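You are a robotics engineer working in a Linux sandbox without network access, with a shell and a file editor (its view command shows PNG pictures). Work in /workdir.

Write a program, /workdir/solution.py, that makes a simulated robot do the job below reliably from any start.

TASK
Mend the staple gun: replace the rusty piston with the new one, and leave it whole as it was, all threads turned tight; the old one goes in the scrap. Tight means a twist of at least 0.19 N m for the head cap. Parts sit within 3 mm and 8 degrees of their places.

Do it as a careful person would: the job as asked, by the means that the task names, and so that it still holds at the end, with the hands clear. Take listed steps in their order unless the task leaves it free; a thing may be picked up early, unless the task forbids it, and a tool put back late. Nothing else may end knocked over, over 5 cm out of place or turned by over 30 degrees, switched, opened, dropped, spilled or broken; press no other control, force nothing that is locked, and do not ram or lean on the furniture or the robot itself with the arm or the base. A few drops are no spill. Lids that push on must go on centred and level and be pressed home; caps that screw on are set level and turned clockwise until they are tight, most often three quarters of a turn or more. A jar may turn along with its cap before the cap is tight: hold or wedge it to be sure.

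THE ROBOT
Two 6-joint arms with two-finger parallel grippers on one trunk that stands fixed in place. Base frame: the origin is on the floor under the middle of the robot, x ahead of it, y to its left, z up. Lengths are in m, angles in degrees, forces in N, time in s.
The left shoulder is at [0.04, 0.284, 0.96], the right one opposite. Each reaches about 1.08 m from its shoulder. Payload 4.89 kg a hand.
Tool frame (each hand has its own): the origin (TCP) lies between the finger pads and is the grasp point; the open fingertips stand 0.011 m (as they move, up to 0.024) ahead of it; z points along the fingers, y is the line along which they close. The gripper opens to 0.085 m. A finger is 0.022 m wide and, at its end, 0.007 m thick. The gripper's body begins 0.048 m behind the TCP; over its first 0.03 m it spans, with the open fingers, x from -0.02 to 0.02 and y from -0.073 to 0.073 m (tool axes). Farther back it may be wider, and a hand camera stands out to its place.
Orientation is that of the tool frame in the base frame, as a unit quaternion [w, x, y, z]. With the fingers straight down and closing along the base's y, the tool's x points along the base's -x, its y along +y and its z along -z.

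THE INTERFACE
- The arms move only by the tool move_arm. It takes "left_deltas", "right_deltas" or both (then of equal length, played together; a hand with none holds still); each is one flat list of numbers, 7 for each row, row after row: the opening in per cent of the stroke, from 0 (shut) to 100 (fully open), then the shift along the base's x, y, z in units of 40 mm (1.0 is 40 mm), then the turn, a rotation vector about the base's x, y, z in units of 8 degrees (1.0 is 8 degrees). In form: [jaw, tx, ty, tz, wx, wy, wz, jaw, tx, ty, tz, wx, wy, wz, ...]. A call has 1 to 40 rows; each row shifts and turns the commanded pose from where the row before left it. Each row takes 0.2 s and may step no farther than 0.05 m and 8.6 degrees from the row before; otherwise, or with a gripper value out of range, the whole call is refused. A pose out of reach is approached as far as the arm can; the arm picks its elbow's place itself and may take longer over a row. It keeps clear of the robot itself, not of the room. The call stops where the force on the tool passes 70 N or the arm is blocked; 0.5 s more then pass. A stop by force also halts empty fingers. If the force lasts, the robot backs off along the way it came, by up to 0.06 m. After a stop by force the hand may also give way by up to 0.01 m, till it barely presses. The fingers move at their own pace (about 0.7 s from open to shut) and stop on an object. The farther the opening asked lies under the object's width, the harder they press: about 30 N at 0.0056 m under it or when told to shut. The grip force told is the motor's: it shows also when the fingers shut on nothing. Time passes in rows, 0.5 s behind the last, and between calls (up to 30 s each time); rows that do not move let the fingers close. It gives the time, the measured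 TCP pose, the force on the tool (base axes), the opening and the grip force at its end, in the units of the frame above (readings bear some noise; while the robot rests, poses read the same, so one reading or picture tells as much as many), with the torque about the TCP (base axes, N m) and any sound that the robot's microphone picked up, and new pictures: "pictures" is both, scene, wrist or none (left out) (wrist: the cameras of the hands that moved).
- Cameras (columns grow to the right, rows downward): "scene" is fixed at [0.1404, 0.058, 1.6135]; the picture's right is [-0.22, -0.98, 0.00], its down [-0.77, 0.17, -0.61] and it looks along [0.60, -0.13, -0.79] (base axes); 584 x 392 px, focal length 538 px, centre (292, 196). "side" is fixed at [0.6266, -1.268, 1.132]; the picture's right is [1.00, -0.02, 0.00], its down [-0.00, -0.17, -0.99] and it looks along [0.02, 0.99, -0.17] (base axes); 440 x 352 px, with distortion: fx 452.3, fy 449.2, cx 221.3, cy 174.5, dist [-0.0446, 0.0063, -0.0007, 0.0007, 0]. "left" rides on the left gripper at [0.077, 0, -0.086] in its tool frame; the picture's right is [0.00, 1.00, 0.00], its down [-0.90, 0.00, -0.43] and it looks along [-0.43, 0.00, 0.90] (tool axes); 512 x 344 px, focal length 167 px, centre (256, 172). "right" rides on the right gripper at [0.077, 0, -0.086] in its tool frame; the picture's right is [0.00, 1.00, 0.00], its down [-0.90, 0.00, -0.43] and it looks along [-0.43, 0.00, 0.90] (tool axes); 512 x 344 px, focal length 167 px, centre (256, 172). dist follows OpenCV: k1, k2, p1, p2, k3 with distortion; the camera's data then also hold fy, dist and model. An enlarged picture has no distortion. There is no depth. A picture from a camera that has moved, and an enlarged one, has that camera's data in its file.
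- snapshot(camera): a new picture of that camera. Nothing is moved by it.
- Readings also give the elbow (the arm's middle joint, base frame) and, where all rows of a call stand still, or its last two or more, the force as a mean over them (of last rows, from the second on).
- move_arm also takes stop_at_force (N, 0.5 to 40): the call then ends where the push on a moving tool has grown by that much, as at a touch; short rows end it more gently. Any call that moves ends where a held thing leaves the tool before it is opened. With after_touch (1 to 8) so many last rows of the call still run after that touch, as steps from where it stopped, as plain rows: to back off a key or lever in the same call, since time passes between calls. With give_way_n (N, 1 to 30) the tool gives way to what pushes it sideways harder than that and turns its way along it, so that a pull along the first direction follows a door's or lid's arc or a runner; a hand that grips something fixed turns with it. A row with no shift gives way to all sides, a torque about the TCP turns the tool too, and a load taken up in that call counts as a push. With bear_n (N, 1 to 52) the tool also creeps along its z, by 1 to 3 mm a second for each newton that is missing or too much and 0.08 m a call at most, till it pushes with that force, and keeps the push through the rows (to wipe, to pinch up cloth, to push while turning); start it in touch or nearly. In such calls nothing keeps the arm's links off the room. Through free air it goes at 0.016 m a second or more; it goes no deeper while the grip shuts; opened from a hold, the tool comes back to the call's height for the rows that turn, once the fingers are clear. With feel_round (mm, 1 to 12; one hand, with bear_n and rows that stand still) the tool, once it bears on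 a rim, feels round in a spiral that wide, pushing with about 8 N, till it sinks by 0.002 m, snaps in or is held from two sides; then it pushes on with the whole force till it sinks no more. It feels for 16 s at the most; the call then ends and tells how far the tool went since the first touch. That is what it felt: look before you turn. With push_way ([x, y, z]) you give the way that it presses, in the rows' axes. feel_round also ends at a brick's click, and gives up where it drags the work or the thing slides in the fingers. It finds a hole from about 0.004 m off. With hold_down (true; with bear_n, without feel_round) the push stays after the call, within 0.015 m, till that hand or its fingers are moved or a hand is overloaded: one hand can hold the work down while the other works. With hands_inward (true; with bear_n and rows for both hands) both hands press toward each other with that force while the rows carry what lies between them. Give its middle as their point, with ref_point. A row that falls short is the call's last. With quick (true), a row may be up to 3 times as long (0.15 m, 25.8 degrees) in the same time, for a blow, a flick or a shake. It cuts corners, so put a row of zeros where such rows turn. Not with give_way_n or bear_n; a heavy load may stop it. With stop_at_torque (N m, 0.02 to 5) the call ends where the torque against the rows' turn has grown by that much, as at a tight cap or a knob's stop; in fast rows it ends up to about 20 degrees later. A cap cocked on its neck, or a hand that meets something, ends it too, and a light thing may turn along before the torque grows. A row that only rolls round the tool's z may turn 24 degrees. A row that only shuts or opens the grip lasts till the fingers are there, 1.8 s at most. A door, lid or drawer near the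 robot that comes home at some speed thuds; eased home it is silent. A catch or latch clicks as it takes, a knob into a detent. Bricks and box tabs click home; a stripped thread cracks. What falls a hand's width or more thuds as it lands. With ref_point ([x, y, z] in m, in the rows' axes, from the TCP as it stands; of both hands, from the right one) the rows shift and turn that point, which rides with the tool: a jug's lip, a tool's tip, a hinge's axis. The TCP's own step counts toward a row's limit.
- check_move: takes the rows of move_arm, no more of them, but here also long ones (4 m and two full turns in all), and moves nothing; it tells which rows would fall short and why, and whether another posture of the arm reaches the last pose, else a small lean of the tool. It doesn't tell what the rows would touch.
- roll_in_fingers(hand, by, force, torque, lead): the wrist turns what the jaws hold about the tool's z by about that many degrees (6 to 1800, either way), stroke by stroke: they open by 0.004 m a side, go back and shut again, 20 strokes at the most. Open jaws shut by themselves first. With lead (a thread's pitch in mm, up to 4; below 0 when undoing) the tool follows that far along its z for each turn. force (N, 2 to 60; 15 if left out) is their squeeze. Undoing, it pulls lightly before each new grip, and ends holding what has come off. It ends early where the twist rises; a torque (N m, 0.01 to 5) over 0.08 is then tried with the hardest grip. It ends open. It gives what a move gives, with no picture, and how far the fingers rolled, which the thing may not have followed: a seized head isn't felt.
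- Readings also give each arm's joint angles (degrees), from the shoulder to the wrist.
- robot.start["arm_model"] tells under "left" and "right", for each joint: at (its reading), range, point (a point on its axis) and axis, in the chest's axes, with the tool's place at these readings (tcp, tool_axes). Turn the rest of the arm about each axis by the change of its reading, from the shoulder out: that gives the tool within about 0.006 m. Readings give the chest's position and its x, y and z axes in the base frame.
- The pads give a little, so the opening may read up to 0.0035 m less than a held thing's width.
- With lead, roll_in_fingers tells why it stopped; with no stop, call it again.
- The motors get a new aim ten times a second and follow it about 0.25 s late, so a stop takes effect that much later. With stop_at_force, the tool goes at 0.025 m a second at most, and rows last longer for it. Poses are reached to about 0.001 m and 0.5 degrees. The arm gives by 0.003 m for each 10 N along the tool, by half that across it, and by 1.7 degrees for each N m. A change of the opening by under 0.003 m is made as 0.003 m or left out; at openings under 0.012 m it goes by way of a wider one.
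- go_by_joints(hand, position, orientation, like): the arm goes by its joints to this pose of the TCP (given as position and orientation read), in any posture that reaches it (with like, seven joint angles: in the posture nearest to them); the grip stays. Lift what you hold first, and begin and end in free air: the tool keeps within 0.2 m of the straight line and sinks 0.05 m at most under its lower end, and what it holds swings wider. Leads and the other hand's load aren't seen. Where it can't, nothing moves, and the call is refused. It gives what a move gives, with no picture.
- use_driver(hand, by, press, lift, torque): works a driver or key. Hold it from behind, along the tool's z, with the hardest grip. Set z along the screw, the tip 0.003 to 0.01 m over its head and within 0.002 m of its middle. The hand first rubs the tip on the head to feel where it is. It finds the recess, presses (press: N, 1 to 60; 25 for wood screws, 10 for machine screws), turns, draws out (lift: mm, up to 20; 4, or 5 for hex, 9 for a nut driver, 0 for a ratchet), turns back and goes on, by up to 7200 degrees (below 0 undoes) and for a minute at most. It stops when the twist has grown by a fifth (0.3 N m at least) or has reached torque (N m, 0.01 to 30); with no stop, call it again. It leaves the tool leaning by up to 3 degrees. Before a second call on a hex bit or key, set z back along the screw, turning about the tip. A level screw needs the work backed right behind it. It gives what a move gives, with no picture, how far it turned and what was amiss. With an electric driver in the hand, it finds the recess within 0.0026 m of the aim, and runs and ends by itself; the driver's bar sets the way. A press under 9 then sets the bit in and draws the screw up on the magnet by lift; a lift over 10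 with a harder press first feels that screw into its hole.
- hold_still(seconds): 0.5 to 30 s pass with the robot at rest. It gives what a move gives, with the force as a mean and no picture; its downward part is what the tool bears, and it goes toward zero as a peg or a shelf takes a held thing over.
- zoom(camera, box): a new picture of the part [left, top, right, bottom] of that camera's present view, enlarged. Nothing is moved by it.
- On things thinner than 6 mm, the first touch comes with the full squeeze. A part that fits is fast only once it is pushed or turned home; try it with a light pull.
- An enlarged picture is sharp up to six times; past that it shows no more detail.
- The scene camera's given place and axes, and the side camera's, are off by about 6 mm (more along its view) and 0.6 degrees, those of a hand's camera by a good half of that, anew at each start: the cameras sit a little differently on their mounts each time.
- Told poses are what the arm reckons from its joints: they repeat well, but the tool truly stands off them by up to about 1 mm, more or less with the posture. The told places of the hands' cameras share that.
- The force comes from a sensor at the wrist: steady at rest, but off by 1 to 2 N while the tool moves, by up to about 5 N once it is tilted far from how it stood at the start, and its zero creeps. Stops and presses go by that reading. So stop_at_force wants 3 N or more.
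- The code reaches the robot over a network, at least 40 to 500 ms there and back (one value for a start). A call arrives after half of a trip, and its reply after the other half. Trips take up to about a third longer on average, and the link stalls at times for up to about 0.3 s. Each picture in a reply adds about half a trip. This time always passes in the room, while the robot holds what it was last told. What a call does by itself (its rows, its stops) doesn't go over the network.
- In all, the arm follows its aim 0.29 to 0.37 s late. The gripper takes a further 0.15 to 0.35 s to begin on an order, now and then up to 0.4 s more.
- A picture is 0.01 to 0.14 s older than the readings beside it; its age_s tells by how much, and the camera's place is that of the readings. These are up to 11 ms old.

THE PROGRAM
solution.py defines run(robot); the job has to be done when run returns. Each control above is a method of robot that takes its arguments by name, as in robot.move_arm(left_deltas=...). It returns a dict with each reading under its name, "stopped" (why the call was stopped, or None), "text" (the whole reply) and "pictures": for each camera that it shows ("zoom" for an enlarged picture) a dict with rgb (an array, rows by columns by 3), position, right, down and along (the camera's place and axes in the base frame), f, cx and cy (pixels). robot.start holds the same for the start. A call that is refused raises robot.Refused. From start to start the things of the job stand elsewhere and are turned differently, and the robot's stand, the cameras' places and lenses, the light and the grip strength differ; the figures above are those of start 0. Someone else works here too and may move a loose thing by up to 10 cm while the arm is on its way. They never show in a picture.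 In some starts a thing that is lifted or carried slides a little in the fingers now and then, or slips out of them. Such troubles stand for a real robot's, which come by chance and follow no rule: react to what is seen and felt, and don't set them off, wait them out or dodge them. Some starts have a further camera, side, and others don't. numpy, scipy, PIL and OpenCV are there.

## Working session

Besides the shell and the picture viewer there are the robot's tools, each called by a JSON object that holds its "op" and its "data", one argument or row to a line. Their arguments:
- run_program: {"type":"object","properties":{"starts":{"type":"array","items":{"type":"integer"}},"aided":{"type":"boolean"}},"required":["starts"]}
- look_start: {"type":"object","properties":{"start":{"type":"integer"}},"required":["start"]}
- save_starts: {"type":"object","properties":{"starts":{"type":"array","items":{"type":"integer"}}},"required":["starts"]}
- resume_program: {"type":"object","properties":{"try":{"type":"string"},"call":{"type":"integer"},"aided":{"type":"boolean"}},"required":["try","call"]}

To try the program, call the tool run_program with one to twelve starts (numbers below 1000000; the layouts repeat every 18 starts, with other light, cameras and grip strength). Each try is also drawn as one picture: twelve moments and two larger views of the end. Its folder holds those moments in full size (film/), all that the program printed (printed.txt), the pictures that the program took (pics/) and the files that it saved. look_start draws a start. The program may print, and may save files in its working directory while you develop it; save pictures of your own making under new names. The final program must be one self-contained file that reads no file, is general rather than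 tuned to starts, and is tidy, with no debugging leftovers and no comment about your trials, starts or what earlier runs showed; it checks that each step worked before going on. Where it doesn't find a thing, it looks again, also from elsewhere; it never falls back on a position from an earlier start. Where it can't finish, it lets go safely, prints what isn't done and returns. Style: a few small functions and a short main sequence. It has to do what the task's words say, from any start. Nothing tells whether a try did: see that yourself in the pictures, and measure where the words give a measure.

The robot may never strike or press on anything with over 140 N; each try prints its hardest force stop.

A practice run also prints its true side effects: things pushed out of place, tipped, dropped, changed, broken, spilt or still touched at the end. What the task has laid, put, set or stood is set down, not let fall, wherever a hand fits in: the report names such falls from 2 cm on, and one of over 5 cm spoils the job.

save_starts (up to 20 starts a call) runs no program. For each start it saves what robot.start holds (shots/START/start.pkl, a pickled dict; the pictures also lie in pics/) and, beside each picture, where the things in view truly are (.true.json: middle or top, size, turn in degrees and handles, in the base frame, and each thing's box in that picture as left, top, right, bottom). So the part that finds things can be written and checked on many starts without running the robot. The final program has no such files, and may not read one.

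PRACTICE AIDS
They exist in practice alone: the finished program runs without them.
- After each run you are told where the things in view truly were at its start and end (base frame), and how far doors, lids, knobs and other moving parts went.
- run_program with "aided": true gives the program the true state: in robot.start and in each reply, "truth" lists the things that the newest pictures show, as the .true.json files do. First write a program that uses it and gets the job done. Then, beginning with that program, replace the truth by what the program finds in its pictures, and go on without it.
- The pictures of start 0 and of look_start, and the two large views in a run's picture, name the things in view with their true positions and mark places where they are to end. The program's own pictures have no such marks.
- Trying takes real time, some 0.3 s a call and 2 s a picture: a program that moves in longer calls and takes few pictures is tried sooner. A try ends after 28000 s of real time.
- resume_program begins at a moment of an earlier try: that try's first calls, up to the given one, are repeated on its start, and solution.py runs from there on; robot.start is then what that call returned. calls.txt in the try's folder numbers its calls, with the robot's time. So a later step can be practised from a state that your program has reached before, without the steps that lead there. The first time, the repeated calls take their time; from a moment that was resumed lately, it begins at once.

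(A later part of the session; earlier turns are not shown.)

```bash
cd /workdir; sed -n 1,340p dev/job.py
```

```text
# ---------------------------------------------------------------- the parts

# seat: height over the table in the whole gun; reach: how far along the part the fingertips may go;
# entry: from how far over its seat it is felt in; rests: heights and tilts in which it lies still.
Part = namedtuple("Part", "radius seat reach entry opening squeeze rests")
PISTON = Part(0.014, 0.144, -0.0075, 0.085, 0.03, 0.0, [(0.0139, 83)])
PARTS = {
    "cap": Part(0.026, 0.167, 0.0145, 0.03, 0.07, 0.034, [(0.025, 0), (0.026, 90), (0.025, 180)]),
    "valve": Part(0.017, 0.160, 0.008, 0.02, 0.051, 0.026, [(0.01, 0), (0.017, 90), (0.0164, 154)]),
    "spring": Part(0.008, 0.178, 0.0068, 0.012, 0.03, 0.008, [(0.008, 0), (0.008, 90)]),
    "rusty piston": PISTON,
    "new piston": PISTON,
}
Looks = namedtuple("Looks", "upright lying from_afar size")
LOOKS = {
    "cap": Looks(CAP, CAP, glimpse("grey", 0.018), 0.035),
    "valve": Looks(VALVE, VALVE, glimpse("red", 0.01), 0.025),
    "spring": Looks(SPRING, SPRING, glimpse("metal", 0.003), 0.02),
    "rusty piston": Looks(RUSTY_UPRIGHT, RUSTY_LYING, glimpse("rust", 0.006), 0.08),
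    "new piston": Looks(NEW_UPRIGHT, NEW_LYING, glimpse("blue", 0.006), 0.08),
}
FIXTURES = {"leaflet": (LEAFLET, 0.02), "tray": (TRAY, 0.01), "holder": (HOLDER, 0.005)}
LEAST_SCORE, LEAST_ROOM, PITCH, CAP_UNSCREWED = 0.5, 0.003, 0.0015, 0.008


def resting(height, degrees):
    """A part that lies so high and so tilted, with its x axis on top."""
    return frame(height * UP, turn(Y, 180 - degrees) @ turn(UP, 180))


def shape_of(name, pose):
    return LOOKS[name].upright if tilt(pose) < 45 else LOOKS[name].lying


def grip_on(name, lean=0.0):
    """The tool's pose in the part's frame: leaning from its axis, and as deep as the table allows."""
    part, axes = PARTS[name], turn(Y, -lean)
    sine, cosine = axes[2, 0], axes[2, 2]
    across = max(-0.008 * sine, 0.011 * abs(cosine) + 0.001 - part.radius) if lean % 180 else 0.0
    along = (part.reach - 0.011 * sine) * np.sign(cosine)
    return frame([across, 0, along] - FINGERTIP * axes[:, 2], axes)


def grips_on(name):
    grips = [grip_on(name, lean) for lean in (0, *range(24, 160, 7), 180)]
    if "piston" in name:
        grips = grips[:10] + [shifted(grip_on(name, lean), z * UP) for lean in (68, 83) for z in (0.04, 0.06)]
    return grips + [grip @ frame([0, 0, 0], turn(UP, 180)) for grip in grips]


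# ---------------------------------------------------------------- the bench

class Bench:
    """The arms, and what is known of the things on the table."""

    def __init__(self, robot):
        self.robot, self.arms = robot, [Arm(robot, "left"), Arm(robot, "right")]
        self.things, self.centre, self.first_views, self.views = {}, None, None, None
        self.scrapped = False

    @property
    def arm(self):
        """The arm that does the measuring and fitting."""
        return self.arms[0]

    def pose(self, name):
        if name not in self.things:
            raise Trouble(f"the {name} is not to be seen")
        return self.things[name]

    def without(self, name):
        return {other: pose for other, pose in self.things.items() if other != name}

    def seat(self, name):
        """Where the part sits in the whole gun."""
        return swivelled(self.things["gun"] @ frame(PARTS[name].seat * UP, DOWNWARD), 90)

    def holder_seat(self):
        return self.pose("holder") @ frame(0.082 * UP, DOWNWARD)

    def is_at(self, name, pose, tolerance=0.004):
        return name in self.things and apart(self.things[name], pose) < tolerance

    def in_gun(self, name):
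        return self.is_at(name, self.seat(name), 0.02)

    def floor(self, point):
        """The point under this one on the table, the tray's floor or the gun's plate."""
        for name, middle, half, height in (("tray", 0, [0.072, 0.057], 0.004), ("gun", 0.0735, [0.1135, 0.044], 0.008)):
            if name in self.things and (abs(towards(self.things[name], point) - middle * X)[:2] < half).all():
                return np.r_[point[:2], place(self.things["gun"])[2] + height]
        return np.r_[point[:2], place(self.things["gun"])[2]]


def best_of(arm, poses, rooms, costs=0.0):
    """The merit and the index of the pose with enough room and the least cost."""
    costs = costs + 2e-5 * abs(arm.spin(poses) - arm.spin(arm.aim))
    merits = np.where(rooms < LEAST_ROOM, -np.inf, np.minimum(rooms, 0.03) - costs)
    return merits.max(), merits.argmax()


def park(bench, arm):
    home = arm.pose_at(arm.base + [0.32, -0.14 * arm.side, 0.24])
    if apart(arm.pose, home) > 0.01:
        travel(arm, home, bench.things)


def make_way_for(bench, arm):
    park(bench, bench.arms[arm is bench.arm])


# ---------------------------------------------------------------- getting ready

def find_gun(bench):
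    """Find the gun roughly, and give the work to the nearer arm."""
    pictures = bench.robot.start["pictures"]
    for sideways in (0.0, 0.2, -0.1):
        if sideways:
            for arm in bench.arms:
                arm.glide(arm.pose_at(arm.base + [0.45, -sideways * arm.side, 0.24]))
            pictures = {name: bench.robot.snapshot(camera=name)["pictures"][name] for name in ("scene", "left", "right")}
        views = [View(pictures[name]) for name in ("scene", "left", "right")]
        gun, score = candidates(views, GUN, frame([0.65, 0, TABLE]), 0.7, 0.008, ALL_ROUND)[0]
        if score > 0.65:
            bench.things["gun"], bench.centre = gun, place(gun)
            bench.arms.sort(key=lambda arm: np.linalg.norm(arm.base - place(gun)))
            return
    raise Trouble("the staple gun is not to be seen")


def overview(bench, centre):
    """Wide and enlarged pictures of the table round the centre, from three places high above it."""
    arm, wide, near = bench.arm, [], []
    make_way_for(bench, arm)
    outward = unit((centre - arm.base) * [1, 1, 0])
    middle = arm.base + np.clip((centre - arm.base) @ outward - 0.05, 0.35, 0.7) * outward
    for sideways in (-0.14, 0.0, 0.14):
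        travel(arm, arm.pose_at(np.r_[middle[:2], TABLE + 0.43] + sideways * np.cross(UP, outward)), bench.things)
        wide.append(arm.look(centre, 1.0))
        near.append(arm.look(centre, 0.24))
    return wide, near


def height_by_touch(bench, point):
    """The height of a top face near the point, felt with the shut fingers."""
    arm = bench.arm
    above = frame(point + (FINGERTIP + 0.02) * UP, arm.aim[:3, :3])
    travel(arm, above, bench.things)
    arm.set_jaw(0.0)
    arm.glide(shifted(above, -0.01 * UP))
    met = arm.touches(shifted(above, -0.027 * UP), step=0.0006)
    height = place(arm.pose)[2] - FINGERTIP
    arm.glide(above)
    arm.set_jaw(STROKE)
    if not met:
        raise Trouble("the fingers did not meet the head cap")
    return height


def calibrate(bench):
    """Find the camera's true mounting and the gun's axis from views of the cap and a touch on it."""
    arm, cap, cameras, seen = bench.arm, bench.seat("cap"), [], []
    across = np.cross(UP, unit((place(cap) - arm.base) * [1, 1, 0]))
    for sideways, height, spin in ((0.05, 0.115, 0), (-0.05, 0.115, 0), (0, 0.07, 0), (0, 0.07, -120), (0, 0.07, 120)):
        arm.glide(arm.pose_at(place(cap) + sideways * across + height * UP, spin))
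        view = arm.look(place(cap) + 0.025 * UP, 0.04)
        found, score = refine([view], CAP[1:3], cap, [0.016, 0.016, 0.008, 0, 0, 0], [0.001, 0.001, 0.004, 0, 0, 0])
        if score > LEAST_SCORE:
            cameras.append(view.told)
            seen.append(inv(view.camera) @ shifted(found, 0.025 * UP))
    if len(seen) < 4:
        raise Trouble("the head cap is not to be seen")
    centre = place(np.array(cameras) @ seen).mean(0)
    top = height_by_touch(bench, np.r_[centre[:2], place(cap)[2] + 0.025])

    def misses(x):
        errors = place(np.array(cameras) @ mounting(x[:6]) @ seen) - np.r_[x[6:], top]
        return np.r_[errors.ravel() / 0.00015, x[:3] / 0.004, x[3:6] / 0.007]

    fit = optimize.least_squares(misses, np.r_[np.zeros(6), centre[:2]], x_scale=0.001).x
    arm.mount = fit[:6]
    bench.things["gun"] = frame(np.r_[fit[6:], top - 0.025 - PARTS["cap"].seat], bench.things["gun"][:3, :3])


def table_tint(views, centre):
    colours = np.concatenate([view.sample(view.log, centre + square(0.18, 0.01)) for view in views])
    tints = colours[:, :2] - colours[:, 1:]
    return np.median(tints[np.argsort(tints[:, 0])][int(0.55 * len(tints)):int(0.85 * len(tints))], 0)


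def get_ready(bench):
    """Learn the table's colour, the camera's mounting and the gun's pose; gives the first pictures."""
    find_gun(bench)
    arm, things = bench.arm, bench.things
    wide, near = overview(bench, bench.centre)
    arm.tint = table_tint(wide, bench.centre)
    for view in wide:
        view.adjust(arm.mount, arm.tint)
    things["gun"] = candidates(wide, GUN, things["gun"], 0.05, 0.005, ALL_ROUND)[0][0]
    calibrate(bench)
    for view in wide + near:
        view.adjust(arm.mount, arm.tint)
    things["gun"] = refine(wide, GUN, things["gun"], [0, 0, 0, 0, 0, 6], [0, 0, 0, 0, 0, 1])[0]
    things.update({name: bench.seat(name) for name in ("cap", "valve", "rusty piston")})
    bench.first_views = wide
    return wide, near


# ---------------------------------------------------------------- finding things

def close_ups(bench, point, half):
    """Two pictures of the point, from above it to either side; none if it is out of reach."""
    arm = bench.arm
    poses = swivelled(frame(point + lattice(0, 0, np.arange(0.16, 0.37, 0.04)), DOWNWARD)[:, None], ALL_ROUND)
    pairs = np.array([poses.reshape(-1, 4, 4) @ frame([-0.077, sideways, 0]) for sideways in (-0.06, 0.06)])
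    rooms = room(arm, pairs, bench.things, arm.jaw, arm.held).min(0) - 0.01
    merit, index = best_of(arm, pairs[0], rooms, 0.1 * place(pairs[0])[:, 2])
    views = []
    for pose in pairs[:, index] if merit > -np.inf else ():
        travel(arm, pose, bench.things)
        views.append(arm.look(point, half))
    return views


def fits_on_floor(bench, name, views, point):
    """The best fit of the part near the point, for each way that it can rest."""
    for height, degrees in PARTS[name].rests:
        guess = shifted(resting(height, degrees), bench.floor(point))
        shape, headings, swing = shape_of(name, guess), np.arange(0, 360, 5), 4
        if degrees % 180 == 0:
            headings, swing = [0.0], 0
        pose = candidates(views[:1], shape, guess, max(0.02, 0.7 * LOOKS[name].size), 0.0016, headings, 1)[0][0]
        pose = frame(bench.floor(place(pose)) + height * UP, pose[:3, :3])
        yield refine(views, shape, pose, [0.003, 0.003, 0, 0, 0, swing], [0.001, 0.001, 0, 0, 0, 2])


def find_near(bench, name, guess):
    """Look for the part at a seat or on the floor near the guess; True if it is there."""
    views = close_ups(bench, place(guess), 0.035 + LOOKS[name].size)
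    if not views:
        return False
    if place(guess)[2] > TABLE + 0.06 or name == "spring" and place(guess)[2] > TABLE + 0.024:
        fits = [refine(views, LOOKS[name].upright, guess, [0.003, 0.003, 0.015, 0, 0, 0], [0.001] * 6)]
    else:
        fits = fits_on_floor(bench, name, views, place(guess))
    pose, score = max(fits, key=lambda fit: fit[1])
    if score > LEAST_SCORE:
        bench.things[name] = pose
    return score > LEAST_SCORE


def usual_places(bench, name, last):
    """Where the part is if it was left alone or has fallen straight back."""
    poses = [last[name]] if name in last else []
    if name == "spring":
        if "valve" in bench.things and tilt(bench.things["valve"]) < 10:
            poses.append(shifted(bench.things["valve"], 0.018 * UP))
    elif name != "new piston" or bench.scrapped:
        poses.append(bench.seat(name))
    if name == "new piston" and "holder" in bench.things:
        poses.append(bench.holder_seat())
    return [pose for i, pose in enumerate(poses) if all(apart(pose, other) > 0.01 for other in poses[:i])]


def suspects(bench, name, wide, near):
    """Places where the pictures show something like the part."""
    level = shifted(resting(*PARTS[name].rests[0]), place(bench.things["gun"]))
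    found = candidates(near, NEW_LYING, level, 0.4, 0.002, np.arange(0, 360, 6), 3) if name == "new piston" else []
    found += candidates(wide, LOOKS[name].from_afar, level, 0.6, 0.003, count=8)
    others = {other: pose for other, pose in bench.things.items() if other != "gun"}
    return [pose for pose, score in found if score > 0.2 and gaps(place(pose), others) > 0][:5]


def open_to_view(bench, name):
    """Whether the part is still needed, and neither in a hand nor covered by another in the gun."""
    if any(arm.held and arm.held.name == name for arm in bench.arms) or name == "rusty piston" and bench.scrapped:
        return False
    if name == "spring":
        return not (bench.in_gun("cap") and bench.in_gun("valve") or bench.arm.held and bench.arm.held.name == "valve")
    return not (bench.in_gun(name) and any(bench.in_gun(cover) for cover in ("cap", "valve") if cover != name != "cap"))


def take_stock(bench, pictures=None):
    """Find all things anew; for those that are missing, look again from elsewhere."""
    last, missing = dict(bench.things), [*FIXTURES, *PARTS]
    for along in (0.0, -0.25, 0.3):
        wide, near = pictures or overview(bench, bench.centre + along * bench.things["gun"][:3, 0])
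        if not along:
            bench.views = wide
            for view, earlier in zip(wide, bench.first_views):
                view.earlier = earlier
        for name in list(missing):
            if name in FIXTURES:
                shape, step = FIXTURES[name]
                pose, score = candidates(wide, shape, bench.things["gun"], 0.6, step, ALL_ROUND)[0]
                if score > 0.4:
                    bench.things[name] = pose
                    missing.remove(name)
            elif not open_to_view(bench, name):
                missing.remove(name)
            else:
                bench.things.pop(name, None)
                guesses = ([] if along else usual_places(bench, name, last)) + suspects(bench, name, wide, near)
                if any(find_near(bench, name, guess) for guess in guesses):
                    missing.remove(name)
        pictures = None
        if not missing:
            break
    if "valve" in bench.things and bench.is_at("spring", shifted(bench.things["valve"], 0.018 * UP)):
        del bench.things["spring"]


def confirm(arm, name, shape, pose, half, span=0.008):
    """The thing's pose as seen from where the hand stands, which must be near the given one."""
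    swing = 6 if 45 < tilt(pose) < 170 else 0
    middle = place(pose) + 0.078 * UP if name == "holder" else place(pose)
    pose, score = refine([arm.look(middle, half)], shape, pose, [span, span, 0, 0, 0, swing], [span / 8] * 5 + [1.5])
    if score < 0.9 * LEAST_SCORE:
        raise Trouble(f"the {name} is not where it was expected")
    return pose


def confirm_part(arm, name, pose):
    return confirm(arm, name, shape_of(name, pose), pose, 0.06 if "piston" in name and tilt(pose) > 45 else 0.04)


def check_grip(arm):
    """Measure how the held part has slid and swung in the fingers, and how a blade is turned."""
    name, pose, from_above = arm.held.name, arm.pose @ inv(arm.held.grip), arm.held.grip[2, 2] > 0.95
    along, across = pose[:3, 2], unit(np.cross(arm.pose[:3, 1], pose[:3, 2]))
    pivot = frame(place(pose) + (PARTS[name].reach - 0.006) * along, np.stack([across, np.cross(along, across), along], 1))
    if "piston" not in name:
        views = [arm.look(place(pose), 0.045)]
        pose, score = refine(views, LOOKS[name].upright, pose, [0, 0.001, 0.01, 0, 12, 0], [0, 0.0005, 0.001, 0, 3, 0], pivot)
    else:
        views, shape = [arm.look(place(pose) + 0.025 * along, 0.04 if from_above else 0.065)], NEW_UPRIGHT + BLADE
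        pose = refine(views, shape, pose, [0, 0.001, 0.008, 2.5, 16, 0], [0, 0.0005, 0.001, 0.5, 1, 0], pivot)[0]
        rolled, score = refine(views, shape, pose, [0.0005, 0.0005, 0.002, 2.5, 2.5, 90], [0.0005] * 2 + [0.002, 0.5, 0.5, 10], pose)
```

```bash
cd /workdir; sed -n 340,660p dev/job.py; cat dev/dbg.py dev/faults.py dev/off.py
```

```text
        rolled, score = refine(views, shape, pose, [0.0005, 0.0005, 0.002, 2.5, 2.5, 90], [0.0005] * 2 + [0.002, 0.5, 0.5, 10], pose)
        if from_above:
            pose = refine(views, TIP, rolled, [0, 0, 0.003, 0, 0, 16], [0, 0, 0.0003, 0, 0, 2], rolled)[0]
    if score < LEAST_SCORE:
        raise Trouble(f"the {name} is not to be seen in the fingers")
    arm.held = arm.held._replace(grip=inv(pose) @ arm.pose)


# ---------------------------------------------------------------- choosing grips and places

def bare_spots(bench, radius, count=30):
    """Places on the table near the gun with nothing round them, and how little each is liked."""
    gun, step = bench.things["gun"], 0.005
    spots = place(gun) + square(0.45, step).reshape(181, 181, 3)
    bare = np.max([view.sample(view.map("table"), spots) for view in bench.views], 0) > 0.5
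    clear = step * ndimage.distance_transform_edt(np.pad(ndimage.median_filter(bare, 2), 1))[1:-1, 1:-1]
    spots = spots[::4, ::4].reshape(-1, 3)
    free = np.minimum(clear[::4, ::4].ravel() + 0.01, gaps(spots, bench.things))
    costs = 0.1 * apart(frame(spots), gun) - 0.4 * np.minimum(free, radius + 0.06) + (free < radius + 0.01)
    best = np.argsort(costs)[:count]
    return spots[best], costs[best] - costs.min()


def places_for(bench, name):
    """Where the part may be put away, best first: a kind of place, its poses and their costs."""
    turns, middle = frame([0, 0, 0], turn(UP, ALL_ROUND)), frame(-0.029 * X * ("piston" in name))
    rests = [middle @ resting(*rest) for rest in PARTS[name].rests]
    if name == "new piston":
        yield "holder", bench.holder_seat() @ turns, 0.0
    if name == "rusty piston":
        floor = bench.pose("tray") @ frame(lattice([-0.012, 0, 0.012], 0, 0.004))
        yield "tray", (floor[:, None] @ turns).reshape(-1, 4, 4) @ rests[0], 0.0
    spots, costs = bare_spots(bench, 0.05 if "piston" in name else 0.03)
    for rest in rests:
        poses = (frame(spots)[:, None] @ turns).reshape(-1, 4, 4) @ rest
        later = headroom(bench.arm, poses @ grip_on(name, tilt(rest) / 2), bench.without(name), PARTS[name].opening)
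        yield "table", poses, np.repeat(costs, len(turns)) - np.minimum(later, 0.04)


def best_end(bench, arm, name, poses, grip, costs=0.0):
    """The merit of holding the part with this grip at the best of the poses, and that pose."""
    tools = poses @ grip
    usable = (tilt(tools) < 66) & (abs(tools[:, 2, 1]) < 0.2)
    if not usable.any():
        return -np.inf, None
    costs = (costs + 0.02 * (1 + tools[:, 2, 2]) + 0.004 * (tools[:, 2, 0] < 0) * (tilt(poses) > 45))[usable]
    merit, index = best_of(arm, tools[usable], headroom(arm, tools[usable], bench.without(name), PARTS[name].opening), costs)
    return merit, poses[usable][index]


def ways_to_take(bench, name):
    """Each arm and grip that can take the part, with its merit and the part's pose in that grip."""
    pose = bench.pose(name)
    if min(tilt(pose), 180 - tilt(pose)) < 10:
        poses = swivelled(pose, ALL_ROUND)
    else:
        poses = side(pose, place(pose) + UP)[0][None]
    ways = [(*best_end(bench, arm, name, poses, grip, 0.03 * (arm is not bench.arm)), arm, grip)
            for arm in bench.arms for grip in grips_on(name)]
    return [way for way in ways if way[0] > -np.inf]


Plan = namedtuple("Plan", "merit arm source grip kind target is_final")


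def plan(bench, name, ways):
    """The best place to which one of the ways of holding the part can bring it."""
    for rank, (kind, targets, costs) in enumerate(places_for(bench, name)):
        plans = []
        for merit, source, arm, grip in ways:
            if kind != "holder" or arm is bench.arm and grip[0, 0] > -0.3 or grip[2, 2] > 0.95:
                later, target = best_end(bench, arm, name, targets, grip, costs)
                plans += [Plan(merit + later, arm, source, grip, kind, target, rank == 0)] * bool(later > -np.inf)
        if plans:
            return max(plans, key=lambda entry: entry.merit)
    raise Trouble(f"there is no room to move the {name}")


# ---------------------------------------------------------------- taking and putting

def close_on(arm, name):
    arm.set_jaw(PARTS[name].squeeze)
    if not PARTS[name].squeeze + 0.001 < arm.width < (0.014 if "piston" in name else 2 * PARTS[name].radius) + 0.003:
        raise Trouble(f"the fingers did not close on the {name}")


def take(bench, arm, name, source, grip):
    """Go over the part, make sure of its place, and close the fingers on it."""
    make_way_for(bench, arm)
    arm.set_jaw(PARTS[name].opening)
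    travel(arm, shifted(source @ grip, 0.035 * UP), bench.things)
    if arm is bench.arm and unit(place(arm.camera(arm.pose)) - place(source))[2] > 0.6:
        source = confirm_part(arm, name, source)
        arm.glide(shifted(source @ grip, 0.03 * UP))
    tool = source @ grip
    if arm.touches(tool, step=0.004, force=6):
        if place(arm.pose)[2] > place(tool)[2] + 0.002:
            raise Trouble(f"the fingers met something beside the {name}")
        arm.glide(shifted(arm.aim, 0.001 * UP))
    close_on(arm, name)
    source = shifted(source, tool[:3, 1] * (tool[:3, 1] @ (place(arm.pose) - place(tool))))
    del bench.things[name]
    arm.held = Held(name, inv(source) @ arm.pose, arm.width)


def take_from_above(bench, name, spin=0.0):
    """Take an upright part from above; a piston with the flat of its blade towards the camera."""
    arm, pose, grip = bench.arm, bench.pose(name), grip_on(name)
    if "piston" in name:
        poses, grip = swivelled(pose, np.array([0, 180])), grip @ frame([0, 0, 0], turn(UP, 90))
    else:
        poses = swivelled(pose, ALL_ROUND)
    merit, source = best_end(bench, arm, name, poses, grip, 1e-4 * abs(arm.spin(poses @ grip) - spin))
    if merit == -np.inf:
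        raise Trouble(f"there is no room to take the {name} from above")
    take(bench, arm, name, source, grip)


def let_go(bench, arm, pose):
    name, arm.held = arm.held.name, None
    bench.things[name] = pose
    arm.set_jaw(PARTS[name].opening)
    arm.glide(shifted(arm.aim, 0.035 * UP))


def set_down(bench, arm, kind, target):
    name, tool = arm.held.name, target @ arm.held.grip
    travel(arm, shifted(tool, (0.045 if kind == "tray" else 0.018) * UP), bench.things)
    if kind == "tray":
        if apart(confirm(arm, "tray", TRAY, bench.pose("tray"), 0.14, 0.024), bench.pose("tray")) > 0.015:
            raise Trouble("the tray is not where it was expected")
    if not arm.touches(shifted(tool, -0.008 * UP), step=0.001):
        raise Trouble(f"the {name} met nothing to rest on")
    if kind == "tray" and place(arm.pose)[2] > place(tool)[2] + 0.018:
        raise Trouble(f"the {name} met the tray's rim")
    let_go(bench, arm, shifted(target, (place(arm.pose) - place(tool)) * [1, 1, 0]))


def insert(bench, seat, in_holder=False):
    """Feel the held part down into the seat, a little to one side and another where it is blocked."""
    arm, name = bench.arm, bench.arm.held.name
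    entry = PARTS[name].entry
    for offset in np.r_[circle(0, 0, 1), circle(0.0015, 0, 4)]:
        travel(arm, shifted(seat @ arm.held.grip, (entry + 0.012) * UP), bench.things)
        check_grip(arm)
        if in_holder:
            bench.things["holder"] = confirm(arm, "holder", HOLE, bench.pose("holder"), 0.04)
            seat = frame(place(bench.holder_seat()), seat[:3, :3])
        elif "piston" in name:
            if abs(arm.held.grip[1, 0]) < 0.6:
                raise Trouble("the blade stands askew in the fingers")
            seats = swivelled(seat, np.array([0, 180]))
            seat = seats[abs(arm.spin(seats @ arm.held.grip)).argmin()]
        tool = shifted(seat @ arm.held.grip, offset)
        arm.glide(shifted(tool, (entry + 0.006) * UP), shifted(tool, entry * UP))
        met = arm.touches(shifted(tool, -0.006 * UP), step=0.002)
        if met and place(arm.pose)[2] < place(tool)[2] + 0.004:
            return let_go(bench, arm, seat)
        arm.glide(shifted(tool, entry * UP))
    raise Trouble(f"the {name} does not go in")


def deliver(bench, chosen):
    if chosen.kind == "holder":
        insert(bench, chosen.target, in_holder=True)
    else:
        set_down(bench, chosen.arm, chosen.kind, chosen.target)
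    if chosen.kind == "tray":
        bench.scrapped = True


def put_held_away(bench, arm):
    deliver(bench, plan(bench, arm.held.name, [(0.0, None, arm, arm.held.grip)]))


def put_away(bench, name):
    """Bring the part to the best of its places, by way of the others where no one grip will do."""
    for _ in range(4):
        chosen = plan(bench, name, ways_to_take(bench, name))
        take(bench, chosen.arm, name, chosen.source, chosen.grip)
        deliver(bench, chosen)
        if chosen.is_final:
            return
    raise Trouble(f"the {name} cannot be brought to its place")


# ---------------------------------------------------------------- the cap's thread

def stroke(arm, point, spin, roll=20, **options):
    """Turn the tool to the spin about the upright line through the point, following the thread."""
    rise = PITCH * (arm.spin(arm.aim) - spin) / 360 * UP
    return arm.follow(arm.line(arm.aim, arm.pose_at(point + rise, spin), roll=roll), **options)


def grip_cap_anew(arm, point, spin):
    arm.set_jaw(PARTS["cap"].opening)
    arm.glide(arm.pose_at(point, spin))
    close_on(arm, "cap")


def take_cap_off(bench):
    """Turn the cap back till it can be lifted, and set it aside."""
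    arm = bench.arm
    take_from_above(bench, "cap", 150)
    held, arm.held, point = arm.held, None, np.r_[place(bench.seat("cap"))[:2], place(arm.pose)[2]]
    bench.things["cap"] = arm.pose @ inv(held.grip)
    for _ in range(8):
        if not stroke(arm, point, -150):
            raise Trouble("the cap does not turn")
        point = np.r_[point[:2], place(arm.aim)[2]]
        if not arm.touches(shifted(arm.aim, 0.005 * UP), step=0.0005, force=5):
            del bench.things["cap"]
            arm.held = held
            return put_held_away(bench, arm)
        grip_cap_anew(arm, point, 150)
    raise Trouble("the cap does not come off")


def tighten_cap(bench):
    """Screw the cap down till the twist is enough, and feel that it is as low as it was."""
    arm, seat = bench.arm, bench.seat("cap")
    take_from_above(bench, "cap", -150)
    held, arm.held = arm.held, None
    bench.things["cap"] = arm.pose @ inv(held.grip)
    for _ in range(8):
        if not stroke(arm, np.r_[place(seat)[:2], place(arm.aim)[2]], 150, roll=15, bear_n=5, stop_at_torque=0.1):
            break
        arm.aim = shifted(arm.aim, (place(arm.pose) - place(arm.aim)) * UP)
        grip_cap_anew(arm, np.r_[place(seat)[:2], place(arm.pose)[2]], -150)
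    for _ in range(20):
        if arm.twist > 0.27:
            break
        if arm.spin(arm.aim) > 165:
            grip_cap_anew(arm, place(arm.aim), 120)
        stroke(arm, place(arm.aim), arm.spin(arm.aim) + 3)
    tight, arm.held = arm.twist > 0.27, held
    let_go(bench, arm, seat)
    if not tight or abs(height_by_touch(bench, place(seat) + 0.025 * UP) - 0.025 - place(seat)[2]) > 0.0015:
        raise Trouble("the cap is not screwed down tight")


# ---------------------------------------------------------------- the job

def fit(bench, name):
    """Stand the part up if need be, put it into the gun from above, and see that it sits there."""
    arm, seat = bench.arm, shifted(bench.seat(name), CAP_UNSCREWED * UP * (name == "cap"))
    if tilt(bench.pose(name)) > 10 or best_end(bench, arm, name, swivelled(bench.pose(name), ALL_ROUND), grip_on(name))[0] == -np.inf:
        put_away(bench, name)
    take_from_above(bench, name)
    seats = swivelled(seat, np.array([0, 180]) if "piston" in name else ALL_ROUND)
    insert(bench, seats[abs(arm.spin(seats @ arm.held.grip) - arm.spin(arm.aim) / 2).argmin()])
    if apart(confirm_part(arm, name, bench.things[name]), seat) > 0.003:
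        raise Trouble(f"the {name} does not sit right")


def check_spring(bench):
    arm, seat = bench.arm, bench.seat("spring")
    travel(arm, arm.pose_at(place(seat) + 0.045 * UP, arm.spin(arm.aim)), bench.things)
    if apart(confirm_part(arm, "spring", seat), seat) > 0.003:
        raise Trouble("the spring does not sit right")


def mend(bench):
    """Do what is still to be done."""
    if not (bench.in_gun("new piston") or bench.is_at("new piston", bench.holder_seat(), 0.01)):
        put_away(bench, "new piston")
    if bench.in_gun("cap"):
        take_cap_off(bench)
    if not bench.scrapped:
        if bench.in_gun("valve"):
            put_away(bench, "valve")
        put_away(bench, "rusty piston")
    for name in ("new piston", "valve"):
        if not bench.is_at(name, bench.seat(name)):
            fit(bench, name)
    if "spring" in bench.things:
        fit(bench, "spring")
        del bench.things["spring"]
    check_spring(bench)
    fit(bench, "cap")
    tighten_cap(bench)


def back_off(bench):
    """Lift both hands clear of the things, and open those that hold nothing."""
    for arm in bench.arms:
        arm.aim = arm.pose
        if not arm.held:
            arm.set_jaw(min(STROKE, max(arm.jaw, arm.width + 0.012)))
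        if place(arm.pose)[2] < TABLE + 0.3:
            arm.follow(arm.line(arm.aim, shifted(arm.aim, 0.1 * UP), 0.02))
            arm.aim = arm.pose
        if not arm.held:
            arm.set_jaw(STROKE)


def free_hands(bench):
    for arm in bench.arms:
        if arm.held:
            make_way_for(bench, arm)
            put_held_away(bench, arm)


def run(robot):
    bench = Bench(robot)
    for _ in range(10):
        try:
            back_off(bench)
            take_stock(bench, None if bench.first_views else get_ready(bench))
            free_hands(bench)
            mend(bench)
            break
        except (Trouble, robot.Refused) as trouble:
            print("Trouble:", trouble)
    else:
        print("Not done")
    back_off(bench)
    for arm in bench.arms:
        park(bench, arm)


# ---- development wrapper
import pickle, time, traceback, os
_notes = []
_state = {"n": 0, "truth": {}, "pics": [], "carry": {}, "troubles": []}
_log = open("log.txt", "w")
np.set_printoptions(suppress=True, precision=4, linewidth=200)
FAULTS = {}
exec(open("/workdir/dev/faults.py").read())


def say(*a):
    print(f"#{_state['n']}", *a, file=_log, flush=True)


class Proxy:
    def __init__(self, robot):
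        self._robot, self.start, self.Refused = robot, robot.start, robot.Refused

    def __getattr__(self, name):
        def call(**k):
            r = inject(self._robot, k) if name == "move_arm" else None
            r = r or getattr(self._robot, name)(**k)
            _state["n"] += 1
            if "zoom" in r.get("pictures", {}):
                _state["pics"].append(r["pictures"]["zoom"])
            if name == "move_arm":
                a = "left" if "left_deltas" in k else "right"
                extra = [l.replace("the force on the tool changed by as much as was asked; the commanded pose now lies on the row's line, as far along as the tool got", "touch")[:90] for l in r["text"].split("\n") if not l.startswith(("left", "right", "time", "chest"))]
                rows = k[a + "_deltas"]
                print(f"  {_state['n']} t{r['time']:.0f} {a[0]} n{len(rows) // 7} j{rows[0]:.0f}", *(f"{x[-6:]}={v}" for x, v in k.items() if "deltas" not in x),
                      np.array(r[a + "_position"]), "F", np.array(r[a + "_wrist_force"]), "Mz", r[a + "_moment"][2], "w", r[a + "_gripper_width"],
                      "g", r[a + "_grasp_force"], *extra, file=_log, flush=True)
            for t in r.get("truth", []) or []:
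                old = _state["truth"].get(t["name"])
                _state["truth"][t["name"]] = t
                if "centre" in t and (not old or old["centre"] != t["centre"]):
                    a = min(("left", "right"), key=lambda a: np.linalg.norm(np.subtract(r.get(a + "_position", [9, 9, 9]), t["centre"])))
                    rel = ""
                    if a + "_position" in r and np.linalg.norm(np.subtract(r[a + "_position"], t["centre"])) < 0.09:
                        w, x, y, z = r[a + "_orientation"]
                        rel = np.round(Rotation.from_quat([x, y, z, w]).inv().apply(np.subtract(t["centre"], r[a + "_position"])) * 1000, 1)
                    print("     truth", t["name"], t["centre"], t["yaw"], t["tilt"], rel, file=_log)
            return r
        return call


def inject(robot, k):
    """Open the fingers for a moment on the n-th long move with a part in hand."""
    bench = _state.get("bench")
    a = "left" if "left_deltas" in k else "right"
    arm = [x for x in bench.arms if x.name == a][0]
    rows = np.reshape(k[a + "_deltas"], (-1, 7))
    way = np.cumsum(np.linalg.norm(rows[:, 1:4], axis=1)) * 0.04
    if not arm.held or len(k) > 1 or way[-1] < 0.1:
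        return None
    n = _state["carry"][arm.held.name] = _state["carry"].get(arm.held.name, 0) + 1
    fault = _state["faults"].get((arm.held.name, n))
    if fault is None:
        return None
    cut = min(len(rows), 1 + int(np.searchsorted(way, fault)))
    last = rows[cut:cut + 2] * 0.3 if cut + 2 <= len(rows) else np.zeros((2, 7))
    last[:, 0] = min(100, 100 * (arm.held.width + 0.015) / STROKE)
    robot.move_arm(**{a + "_deltas": np.r_[rows[:cut], last].ravel().tolist()})
    r = robot.move_arm(**{a + "_deltas": [rows[0, 0], 0, 0, 0, 0, 0, 0] * 2})
    say("INJECTED", arm.held.name)
    r["stopped"] = "injected"
    return r


def wrap(name, show):
    inner = globals()[name]

    def outer(*a, **k):
        first, _state["fits"] = len(_state["pics"]), []
        result = None
        try:
            result = inner(*a, **k)
            return result
        finally:
            bench = _state["bench"]
            tag, pose = show(result, *a)
            fits = _state["fits"]
            say(name, tag, "" if pose is None else f"{place(pose)} tilt {tilt(pose):.1f}", "scores", np.round([f[1] for f in fits][-6:], 2))
            _notes.append(dict(tag=f"{name} {tag}", pose=pose, fits=fits[-6:], pictures=_state["pics"][first:], tool=bench.arm.pose, mount=bench.arm.mount,
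                               tint=bench.arm.tint, things=dict(bench.things), truth=dict(_state["truth"]), n=_state["n"], args=[x for x in a if isinstance(x, np.ndarray)]))
    globals()[name] = outer


_refine = refine


def refine(*a, **k):
    r = _refine(*a, **k)
    _state.setdefault("fits", []).append((*r, a[2]))
    return r


wrap("confirm", lambda r, arm, name, *a: (name, r))
wrap("find_near", lambda r, bench, name, guess: (f"{name} {r}", bench.things[name] if r else guess))
wrap("check_grip", lambda r, arm: (arm.held.name, arm.pose @ inv(arm.held.grip)))
wrap("overview", lambda r, *a: ("", None))
wrap("calibrate", lambda r, bench: ("", bench.things["gun"]))
_plan = plan


def plan(bench, name, ways):
    t = time.process_time()
    p = _plan(bench, name, ways)
    say("plan", name, p.arm.name, p.kind, place(p.target), "tilt %.0f lean %.0f merit %.3f ways %d cpu %.0f" % (tilt(p.target), 180 - tilt(p.grip), p.merit, len(ways), time.process_time() - t))
    return p


_run, _init, _print = run, Bench.__init__, print


def _keep(self, robot):
    _init(self, robot)
    _state["bench"] = self


Bench.__init__ = _keep


def print(*a, **k):
    if "file" not in k:
        _print(f"#{_state['n']} !!!", *a, file=_log, flush=True)
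        if _state.get("bench"):
            _notes.append(dict(tag="trouble", things=dict(_state["bench"].things), n=_state["n"], pictures=[], truth=dict(_state["truth"])))
        _state["troubles"].append(f"{_state['n']} " + " ".join(map(str, a))[9:60])
    else:
        _print(*a, **k)


def run(robot):
    t = time.process_time()
    _state["faults"] = faults_for(os.getcwd(), robot.start)
    try:
        _run(Proxy(robot))
    except Exception:
        print(traceback.format_exc(), file=_log, flush=True); _print('CRASH', traceback.format_exc().splitlines()[-1][:150])
    _print("cpu %.0f" % (time.process_time() - t), _state["faults"] or "", "; ".join(_state["troubles"]))
    pickle.dump(_notes, open("notes.pkl", "wb"))
def faults_for(folder, start):
    say(folder)
    return {}
import sys,time; sys.path.insert(0,'/workdir/dev')
from data import *
exec(open('/workdir/dev/core.py').read()); exec(open('/workdir/dev/vis.py').read())
np.set_printoptions(suppress=True,precision=3,linewidth=160)
def draw(view,pts,col=(255,0,255),im=None,r=1):
    im=(np.exp(view.log)-8).clip(0,255).astype('u1').copy() if im is None else im
    for u,v in view.project(np.asarray(pts).reshape(-1,3)):
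        if abs(u)<5000 and abs(v)<5000: cv2.circle(im,(int(round(u*16)),int(round(v*16))),int(r*16),col,-1,cv2.LINE_AA,4)
    return im
def notes(*runs,tag=None):
    out=[]
    for r in runs:
        for d in sorted(glob.glob(f'/workdir/runs/{r}'),key=lambda s:(s.split('_start')[0],int(s.split('start')[-1]))):
            try: N=pickle.load(open(d+'/notes.pkl','rb'))
            except Exception: continue
            for n in N:
                if tag is None or n['tag'] in tag: n['run']=d.split('/')[-1].replace('_start',':');n['view']=View(n['picture'],n['mount'],n['tint']);out.append(n)
    return out
def crop(view,im,pt,h=100,k=2):
    u,v=view.project(np.asarray(pt)[None])[0]
    return cv2.warpAffine(im,np.array([[k,0,k*(h-u)],[0,k,k*(h-v)]],float),(2*h*k,2*h*k),flags=cv2.INTER_CUBIC)
```

{"op": "run_program", "data": {
  "starts": [3,4,13],
  "aided": true
}}

```text
start 3: the program ran to its end; ended at 403 s after 196 calls; force stops 0; side effects: none; picture: runs/021_start3/film.png
truly, at the start (base frame, m): new piston middle [0.742, 0.083, 0.75], turned -171.0 degrees; head cap middle [0.649, -0.001, 0.907], turned -45.0 degrees; scrap top [0.887, -0.27, 0.744], turned -12.0 degrees; piston holder middle [0.641, 0.2, 0.779], turned -37.0 degrees; leaflet middle [0.86, 0.248, 0.873], turned -58.0 degrees
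truly, at the end (base frame, m): new piston middle [0.649, -0.001, 0.855], turned -46.0 degrees; head cap middle [0.649, -0.001, 0.907], turned 111.0 degrees; rusty piston middle [0.893, -0.265, 0.754], turned 72.0 degrees; scrap top [0.887, -0.27, 0.744], turned -12.0 degrees
cpu 28  44 there is no clear way for the right arm

start 4: the program ran to its end; ended at 1131 s after 580 calls; force stops 0; side effects: none; picture: runs/021_start4/film.png
truly, at the start (base frame, m): new piston middle [0.672, -0.125, 0.753], turned -99.0 degrees; head cap middle [0.649, -0.001, 0.907], turned -45.0 degrees; scrap top [0.815, -0.23, 0.744], turned -57.0 degrees; piston holder middle [0.602, 0.187, 0.779], turned -77.0 degrees
truly, at the end (base frame, m): new piston middle [0.649, -0.001, 0.855], turned -46.0 degrees; head cap middle [0.649, -0.001, 0.912], turned -79.0 degrees; rusty piston middle [0.804, -0.219, 0.754], turned -136.0 degrees; scrap top [0.815, -0.23, 0.744], turned -57.0 degrees
cpu 59  160 the cap is not where it was expected; 209 the cap is not where it was expected; 256 the cap is not where it was expected; 303 the cap is not where it was expected; 347 the cap is not where it was expected; 394 the cap is not where it was expected; 442 the cap is not where it was expected; 491 the cap is not where it was expected; 533 the cap does not sit right; 576 the cap is not where it was expected; 576

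start 13: the program ran to its end; ended at 552 s after 224 calls; force stops 0; side effects: none; picture: runs/021_start13/film.png
truly, at the start (base frame, m): new piston middle [0.687, 0.124, 0.753], turned 90.0 degrees; head cap middle [0.649, 0.069, 0.907], turned -45.0 degrees; scrap top [0.839, -0.17, 0.744], turned -49.0 degrees; piston holder middle [0.566, 0.25, 0.779], turned -39.0 degrees; scrap tray middle [0.839, -0.17, 0.755], turned -49.0 degrees
truly, at the end (base frame, m): new piston middle [0.649, 0.069, 0.855], turned 136.0 degrees; head cap middle [0.649, 0.069, 0.907], turned 0.0 degrees; rusty piston middle [0.833, -0.164, 0.754], turned -143.0 degrees; scrap top [0.839, -0.17, 0.744], turned -49.0 degrees
cpu 27  145 the cap is not where it was expected
```

```bash
cd /workdir; for s in 3 4 13; do echo == $s; grep '^#' runs/021_start$s/log.txt | cut -c1-170 | head -42; done
```

```text
== 3
#0 /workdir/runs/021_start3
#10 overview   scores []
#26 calibrate  [ 0.6494 -0.0015  0.7404] tilt 180.0 scores [0.8  0.69 0.77 0.7  0.72]
#30 find_near cap True [ 0.65   -0.0013  0.9076] tilt 0.0 scores [0.85]
#34 find_near new piston False [0.6402 0.202  0.8224] tilt 0.0 scores [0.43]
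#38 find_near new piston True [0.7391 0.1117 0.7543] tilt 83.0 scores [0.93 0.93]
#38 plan new piston right table [0.5119 0.0605 0.7543] tilt 83 lean 80 merit 0.087 ways 28 cpu 3
#41 confirm new piston [0.7381 0.111  0.7543] tilt 83.0 scores [0.8]
#44 !!! Trouble: there is no clear way for the right arm
#54 overview   scores []
#58 find_near cap True [ 0.6499 -0.0011  0.908 ] tilt 0.0 scores [0.83]
#58 plan new piston right table [0.5119 0.0605 0.7543] tilt 83 lean 80 merit 0.069 ways 1 cpu 0
#62 plan new piston right holder [0.6403 0.2021 0.8224] tilt 0 lean 45 merit 0.030 ways 48 cpu 0
#64 confirm new piston [0.5142 0.0606 0.7543] tilt 83.0 scores [0.87]
#69 check_grip new piston [0.6394 0.2018 0.9199] tilt 0.7 scores [1.15 1.17]
#70 confirm holder [0.6413 0.2004 0.7404] tilt 180.0 scores [0.96]
#78 confirm cap [ 0.6496 -0.001   0.908 ] tilt 0.0 scores [0.77]
#98 plan cap right table [0.5394 0.0885 0.7654] tilt 0 lean 0 merit 0.069 ways 1 cpu 0
#102 plan valve right table [0.7194 0.1085 0.7504] tilt 0 lean 0 merit 0.075 ways 28 cpu 3
#105 confirm valve [ 0.6498 -0.0016  0.9004] tilt 0.0 scores [0.89]
#112 plan rusty piston right tray [ 0.8633 -0.261   0.7583] tilt 83 lean 59 merit 0.010 ways 28 cpu 0
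#118 confirm tray [ 0.8858 -0.272   0.7404] tilt 180.0 scores [0.81]
#124 confirm new piston [0.6415 0.1998 0.8224] tilt 0.0 scores [0.71]
#129 check_grip new piston [ 0.6496 -0.0018  0.9804] tilt 0.8 scores [1.26 1.33 0.21]
#135 confirm new piston [ 0.6494 -0.0011  0.8844] tilt 0.0 scores [0.61]
#138 confirm valve [0.7207 0.1097 0.7504] tilt 0.0 scores [0.88]
#143 check_grip valve [ 0.6492 -0.0011  0.9314] tilt 0.3 scores [0.82]
#148 confirm valve [ 0.6493 -0.0009  0.9004] tilt 0.0 scores [0.86]
#150 confirm spring [ 0.6483 -0.0016  0.9184] tilt 0.0 scores [0.76]
#153 confirm cap [0.5391 0.0895 0.7654] tilt 0.0 scores [0.79]
#158 check_grip cap [ 0.6496 -0.002   0.9578] tilt 0.2 scores [0.72]
#163 confirm cap [ 0.6481 -0.0026  0.9154] tilt 0.0 scores [0.5]
#165 confirm cap [ 0.651  -0.0015  0.9154] tilt 0.0 scores [0.49]
== 4
#0 /workdir/runs/021_start4
#10 overview   scores []
#26 calibrate  [ 0.6498 -0.0009  0.7405] tilt 180.0 scores [0.8  0.68 0.75 0.69 0.72]
#30 find_near cap True [ 0.6505 -0.0009  0.9077] tilt 0.0 scores [0.81]
#34 find_near new piston False [0.6021 0.1878 0.8225] tilt 0.0 scores [0.39]
#38 find_near new piston True [ 0.6431 -0.1197  0.7544] tilt 83.0 scores [0.92 0.91]
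#38 plan new piston right holder [0.6021 0.1878 0.8225] tilt 0 lean 45 merit 0.026 ways 30 cpu 0
#41 confirm new piston [ 0.6418 -0.12    0.7544] tilt 83.0 scores [0.89]
#47 check_grip new piston [0.6012 0.1875 0.9188] tilt 5.8 scores [1.32 1.35]
#48 confirm holder [0.6027 0.1885 0.7405] tilt 180.0 scores [0.97]
#56 confirm cap [ 0.65   -0.001   0.9077] tilt 0.0 scores [0.76]
#76 plan cap right table [0.5198 0.0691 0.7655] tilt 0 lean 0 merit 0.069 ways 1 cpu 0
#80 plan valve right table [0.4798 0.1891 0.7505] tilt 0 lean 0 merit 0.077 ways 32 cpu 3
#83 confirm valve [ 0.6502 -0.0013  0.9005] tilt 0.0 scores [0.89]
#90 plan rusty piston right tray [ 0.8217 -0.2431  0.7584] tilt 83 lean 59 merit 0.007 ways 32 cpu 0
#93 confirm rusty piston [ 0.6494 -0.0013  0.8845] tilt 0.0 scores [0.72]
#98 confirm tray [ 0.8212 -0.2396  0.7405] tilt 180.0 scores [0.84]
#104 confirm new piston [0.6037 0.1866 0.8225] tilt 0.0 scores [0.76]
#109 check_grip new piston [ 0.6504 -0.0007  0.9808] tilt 0.7 scores [1.28 1.3  0.21]
#114 check_grip new piston [ 0.6502 -0.0007  0.9832] tilt 0.1 scores [1.31 1.31 0.22]
#119 check_grip new piston [ 0.6502 -0.0007  0.9823] tilt 0.5 scores [1.35 1.35 0.21]
#124 check_grip new piston [ 0.6497 -0.0011  0.9815] tilt 0.8 scores [1.29 1.3  0.21]
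#130 confirm new piston [ 0.6491 -0.0008  0.8845] tilt 0.0 scores [0.61]
#133 confirm valve [0.4804 0.1882 0.7505] tilt 0.0 scores [0.88]
#138 check_grip valve [ 0.6499 -0.0011  0.9319] tilt 0.1 scores [0.83]
#143 confirm valve [ 0.6498 -0.0011  0.9005] tilt 0.0 scores [0.85]
#145 confirm spring [ 0.6496 -0.0012  0.9185] tilt 0.0 scores [0.77]
#148 confirm cap [0.5205 0.0683 0.7655] tilt 0.0 scores [0.78]
#153 check_grip cap [ 0.6499 -0.0012  0.9579] tilt 0.8 scores [0.66]
#158 confirm cap [ 0.6485 -0.0031  0.9155] tilt 0.0 scores [0.45]
#160 confirm cap  scores [0.44]
#160 !!! Trouble: the cap is not where it was expected
#172 overview   scores []
#176 find_near cap True [ 0.6502 -0.0007  0.9118] tilt 0.0 scores [0.82]
#179 confirm cap [ 0.6496 -0.0014  0.9118] tilt 0.0 scores [0.79]
#189 plan cap right table [0.5198 0.0691 0.7655] tilt 0 lean 0 merit 0.069 ways 1 cpu 0
#195 confirm spring [ 0.6501 -0.0011  0.9185] tilt 0.0 scores [0.81]
#197 confirm cap [0.5199 0.0682 0.7655] tilt 0.0 scores [0.79]
#202 check_grip cap [ 0.6493 -0.0015  0.9574] tilt 0.4 scores [0.7]
#207 confirm cap [ 0.649  -0.0022  0.9155] tilt 0.0 scores [0.46]
#209 confirm cap  scores [0.43]
#209 !!! Trouble: the cap is not where it was expected
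== 13
#0 /workdir/runs/021_start13
#10 overview   scores []
#26 calibrate  [0.6485 0.069  0.7409] tilt 180.0 scores [0.79 0.8  0.79 0.65 0.7 ]
#30 find_near cap True [0.6475 0.069  0.9077] tilt 0.0 scores [0.82]
#34 find_near new piston False [0.5678 0.2474 0.8229] tilt 0.0 scores [0.28]
#38 find_near new piston True [0.7181 0.1242 0.7548] tilt 83.0 scores [0.86 0.77]
#38 plan new piston left holder [0.5678 0.2474 0.8229] tilt 0 lean 59 merit 0.030 ways 10 cpu 0
#41 confirm new piston [0.7178 0.1249 0.7548] tilt 83.0 scores [0.81]
#46 check_grip new piston [0.5657 0.2468 0.9178] tilt 6.0 scores [1.33 1.36]
#47 confirm holder [0.5646 0.2491 0.7409] tilt 180.0 scores [0.98]
#55 confirm cap [0.6486 0.0689 0.9077] tilt 0.0 scores [0.81]
#75 plan cap left table [0.5185 0.119  0.7659] tilt 0 lean 0 merit 0.069 ways 1 cpu 0
#79 plan valve left table [0.6785 0.199  0.7509] tilt 0 lean 0 merit 0.083 ways 32 cpu 3
#82 confirm valve [0.6488 0.0687 0.9009] tilt 0.0 scores [0.9]
#89 plan rusty piston right tray [ 0.8529 -0.1865  0.7588] tilt 83 lean 66 merit -0.020 ways 32 cpu 0
#96 confirm tray [ 0.8435 -0.1721  0.7409] tilt 180.0 scores [0.9]
#104 confirm new piston [0.5661 0.2494 0.8229] tilt 0.0 scores [0.76]
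#109 check_grip new piston [0.6485 0.0687 0.9806] tilt 0.8 scores [1.36 1.41 0.21]
#115 confirm new piston [0.6479 0.0688 0.8849] tilt 0.0 scores [0.63]
#118 confirm valve [0.6781 0.1999 0.7509] tilt 0.0 scores [0.87]
#123 check_grip valve [0.648  0.0681 0.9339] tilt 1.4 scores [0.79]
#128 confirm valve [0.6498 0.0691 0.9009] tilt 0.0 scores [0.85]
#130 confirm spring [0.6492 0.0686 0.9189] tilt 0.0 scores [0.76]
#133 confirm cap [0.5181 0.1195 0.7659] tilt 0.0 scores [0.86]
#138 check_grip cap [0.6478 0.0687 0.9578] tilt 0.2 scores [0.78]
#143 confirm cap [0.646  0.0698 0.9159] tilt 0.0 scores [0.56]
#145 confirm cap  scores [0.45]
#145 !!! Trouble: the cap is not where it was expected
#159 overview   scores []
#163 find_near cap True [0.6489 0.0684 0.9118] tilt 0.0 scores [0.83]
#166 confirm cap [0.6484 0.0689 0.9118] tilt 0.0 scores [0.78]
#171 plan cap left table [0.5185 0.119  0.7659] tilt 0 lean 0 merit 0.069 ways 1 cpu 0
#178 confirm spring [0.6493 0.0677 0.9189] tilt 0.0 scores [0.78]
#180 confirm cap [0.5184 0.1195 0.7659] tilt 0.0 scores [0.86]
#185 check_grip cap [0.6473 0.0691 0.9579] tilt 0.4 scores [0.79]
#190 confirm cap [0.646  0.0697 0.9159] tilt 0.0 scores [0.57]
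#192 confirm cap [0.6482 0.0662 0.9159] tilt 0.0 scores [0.47]
```

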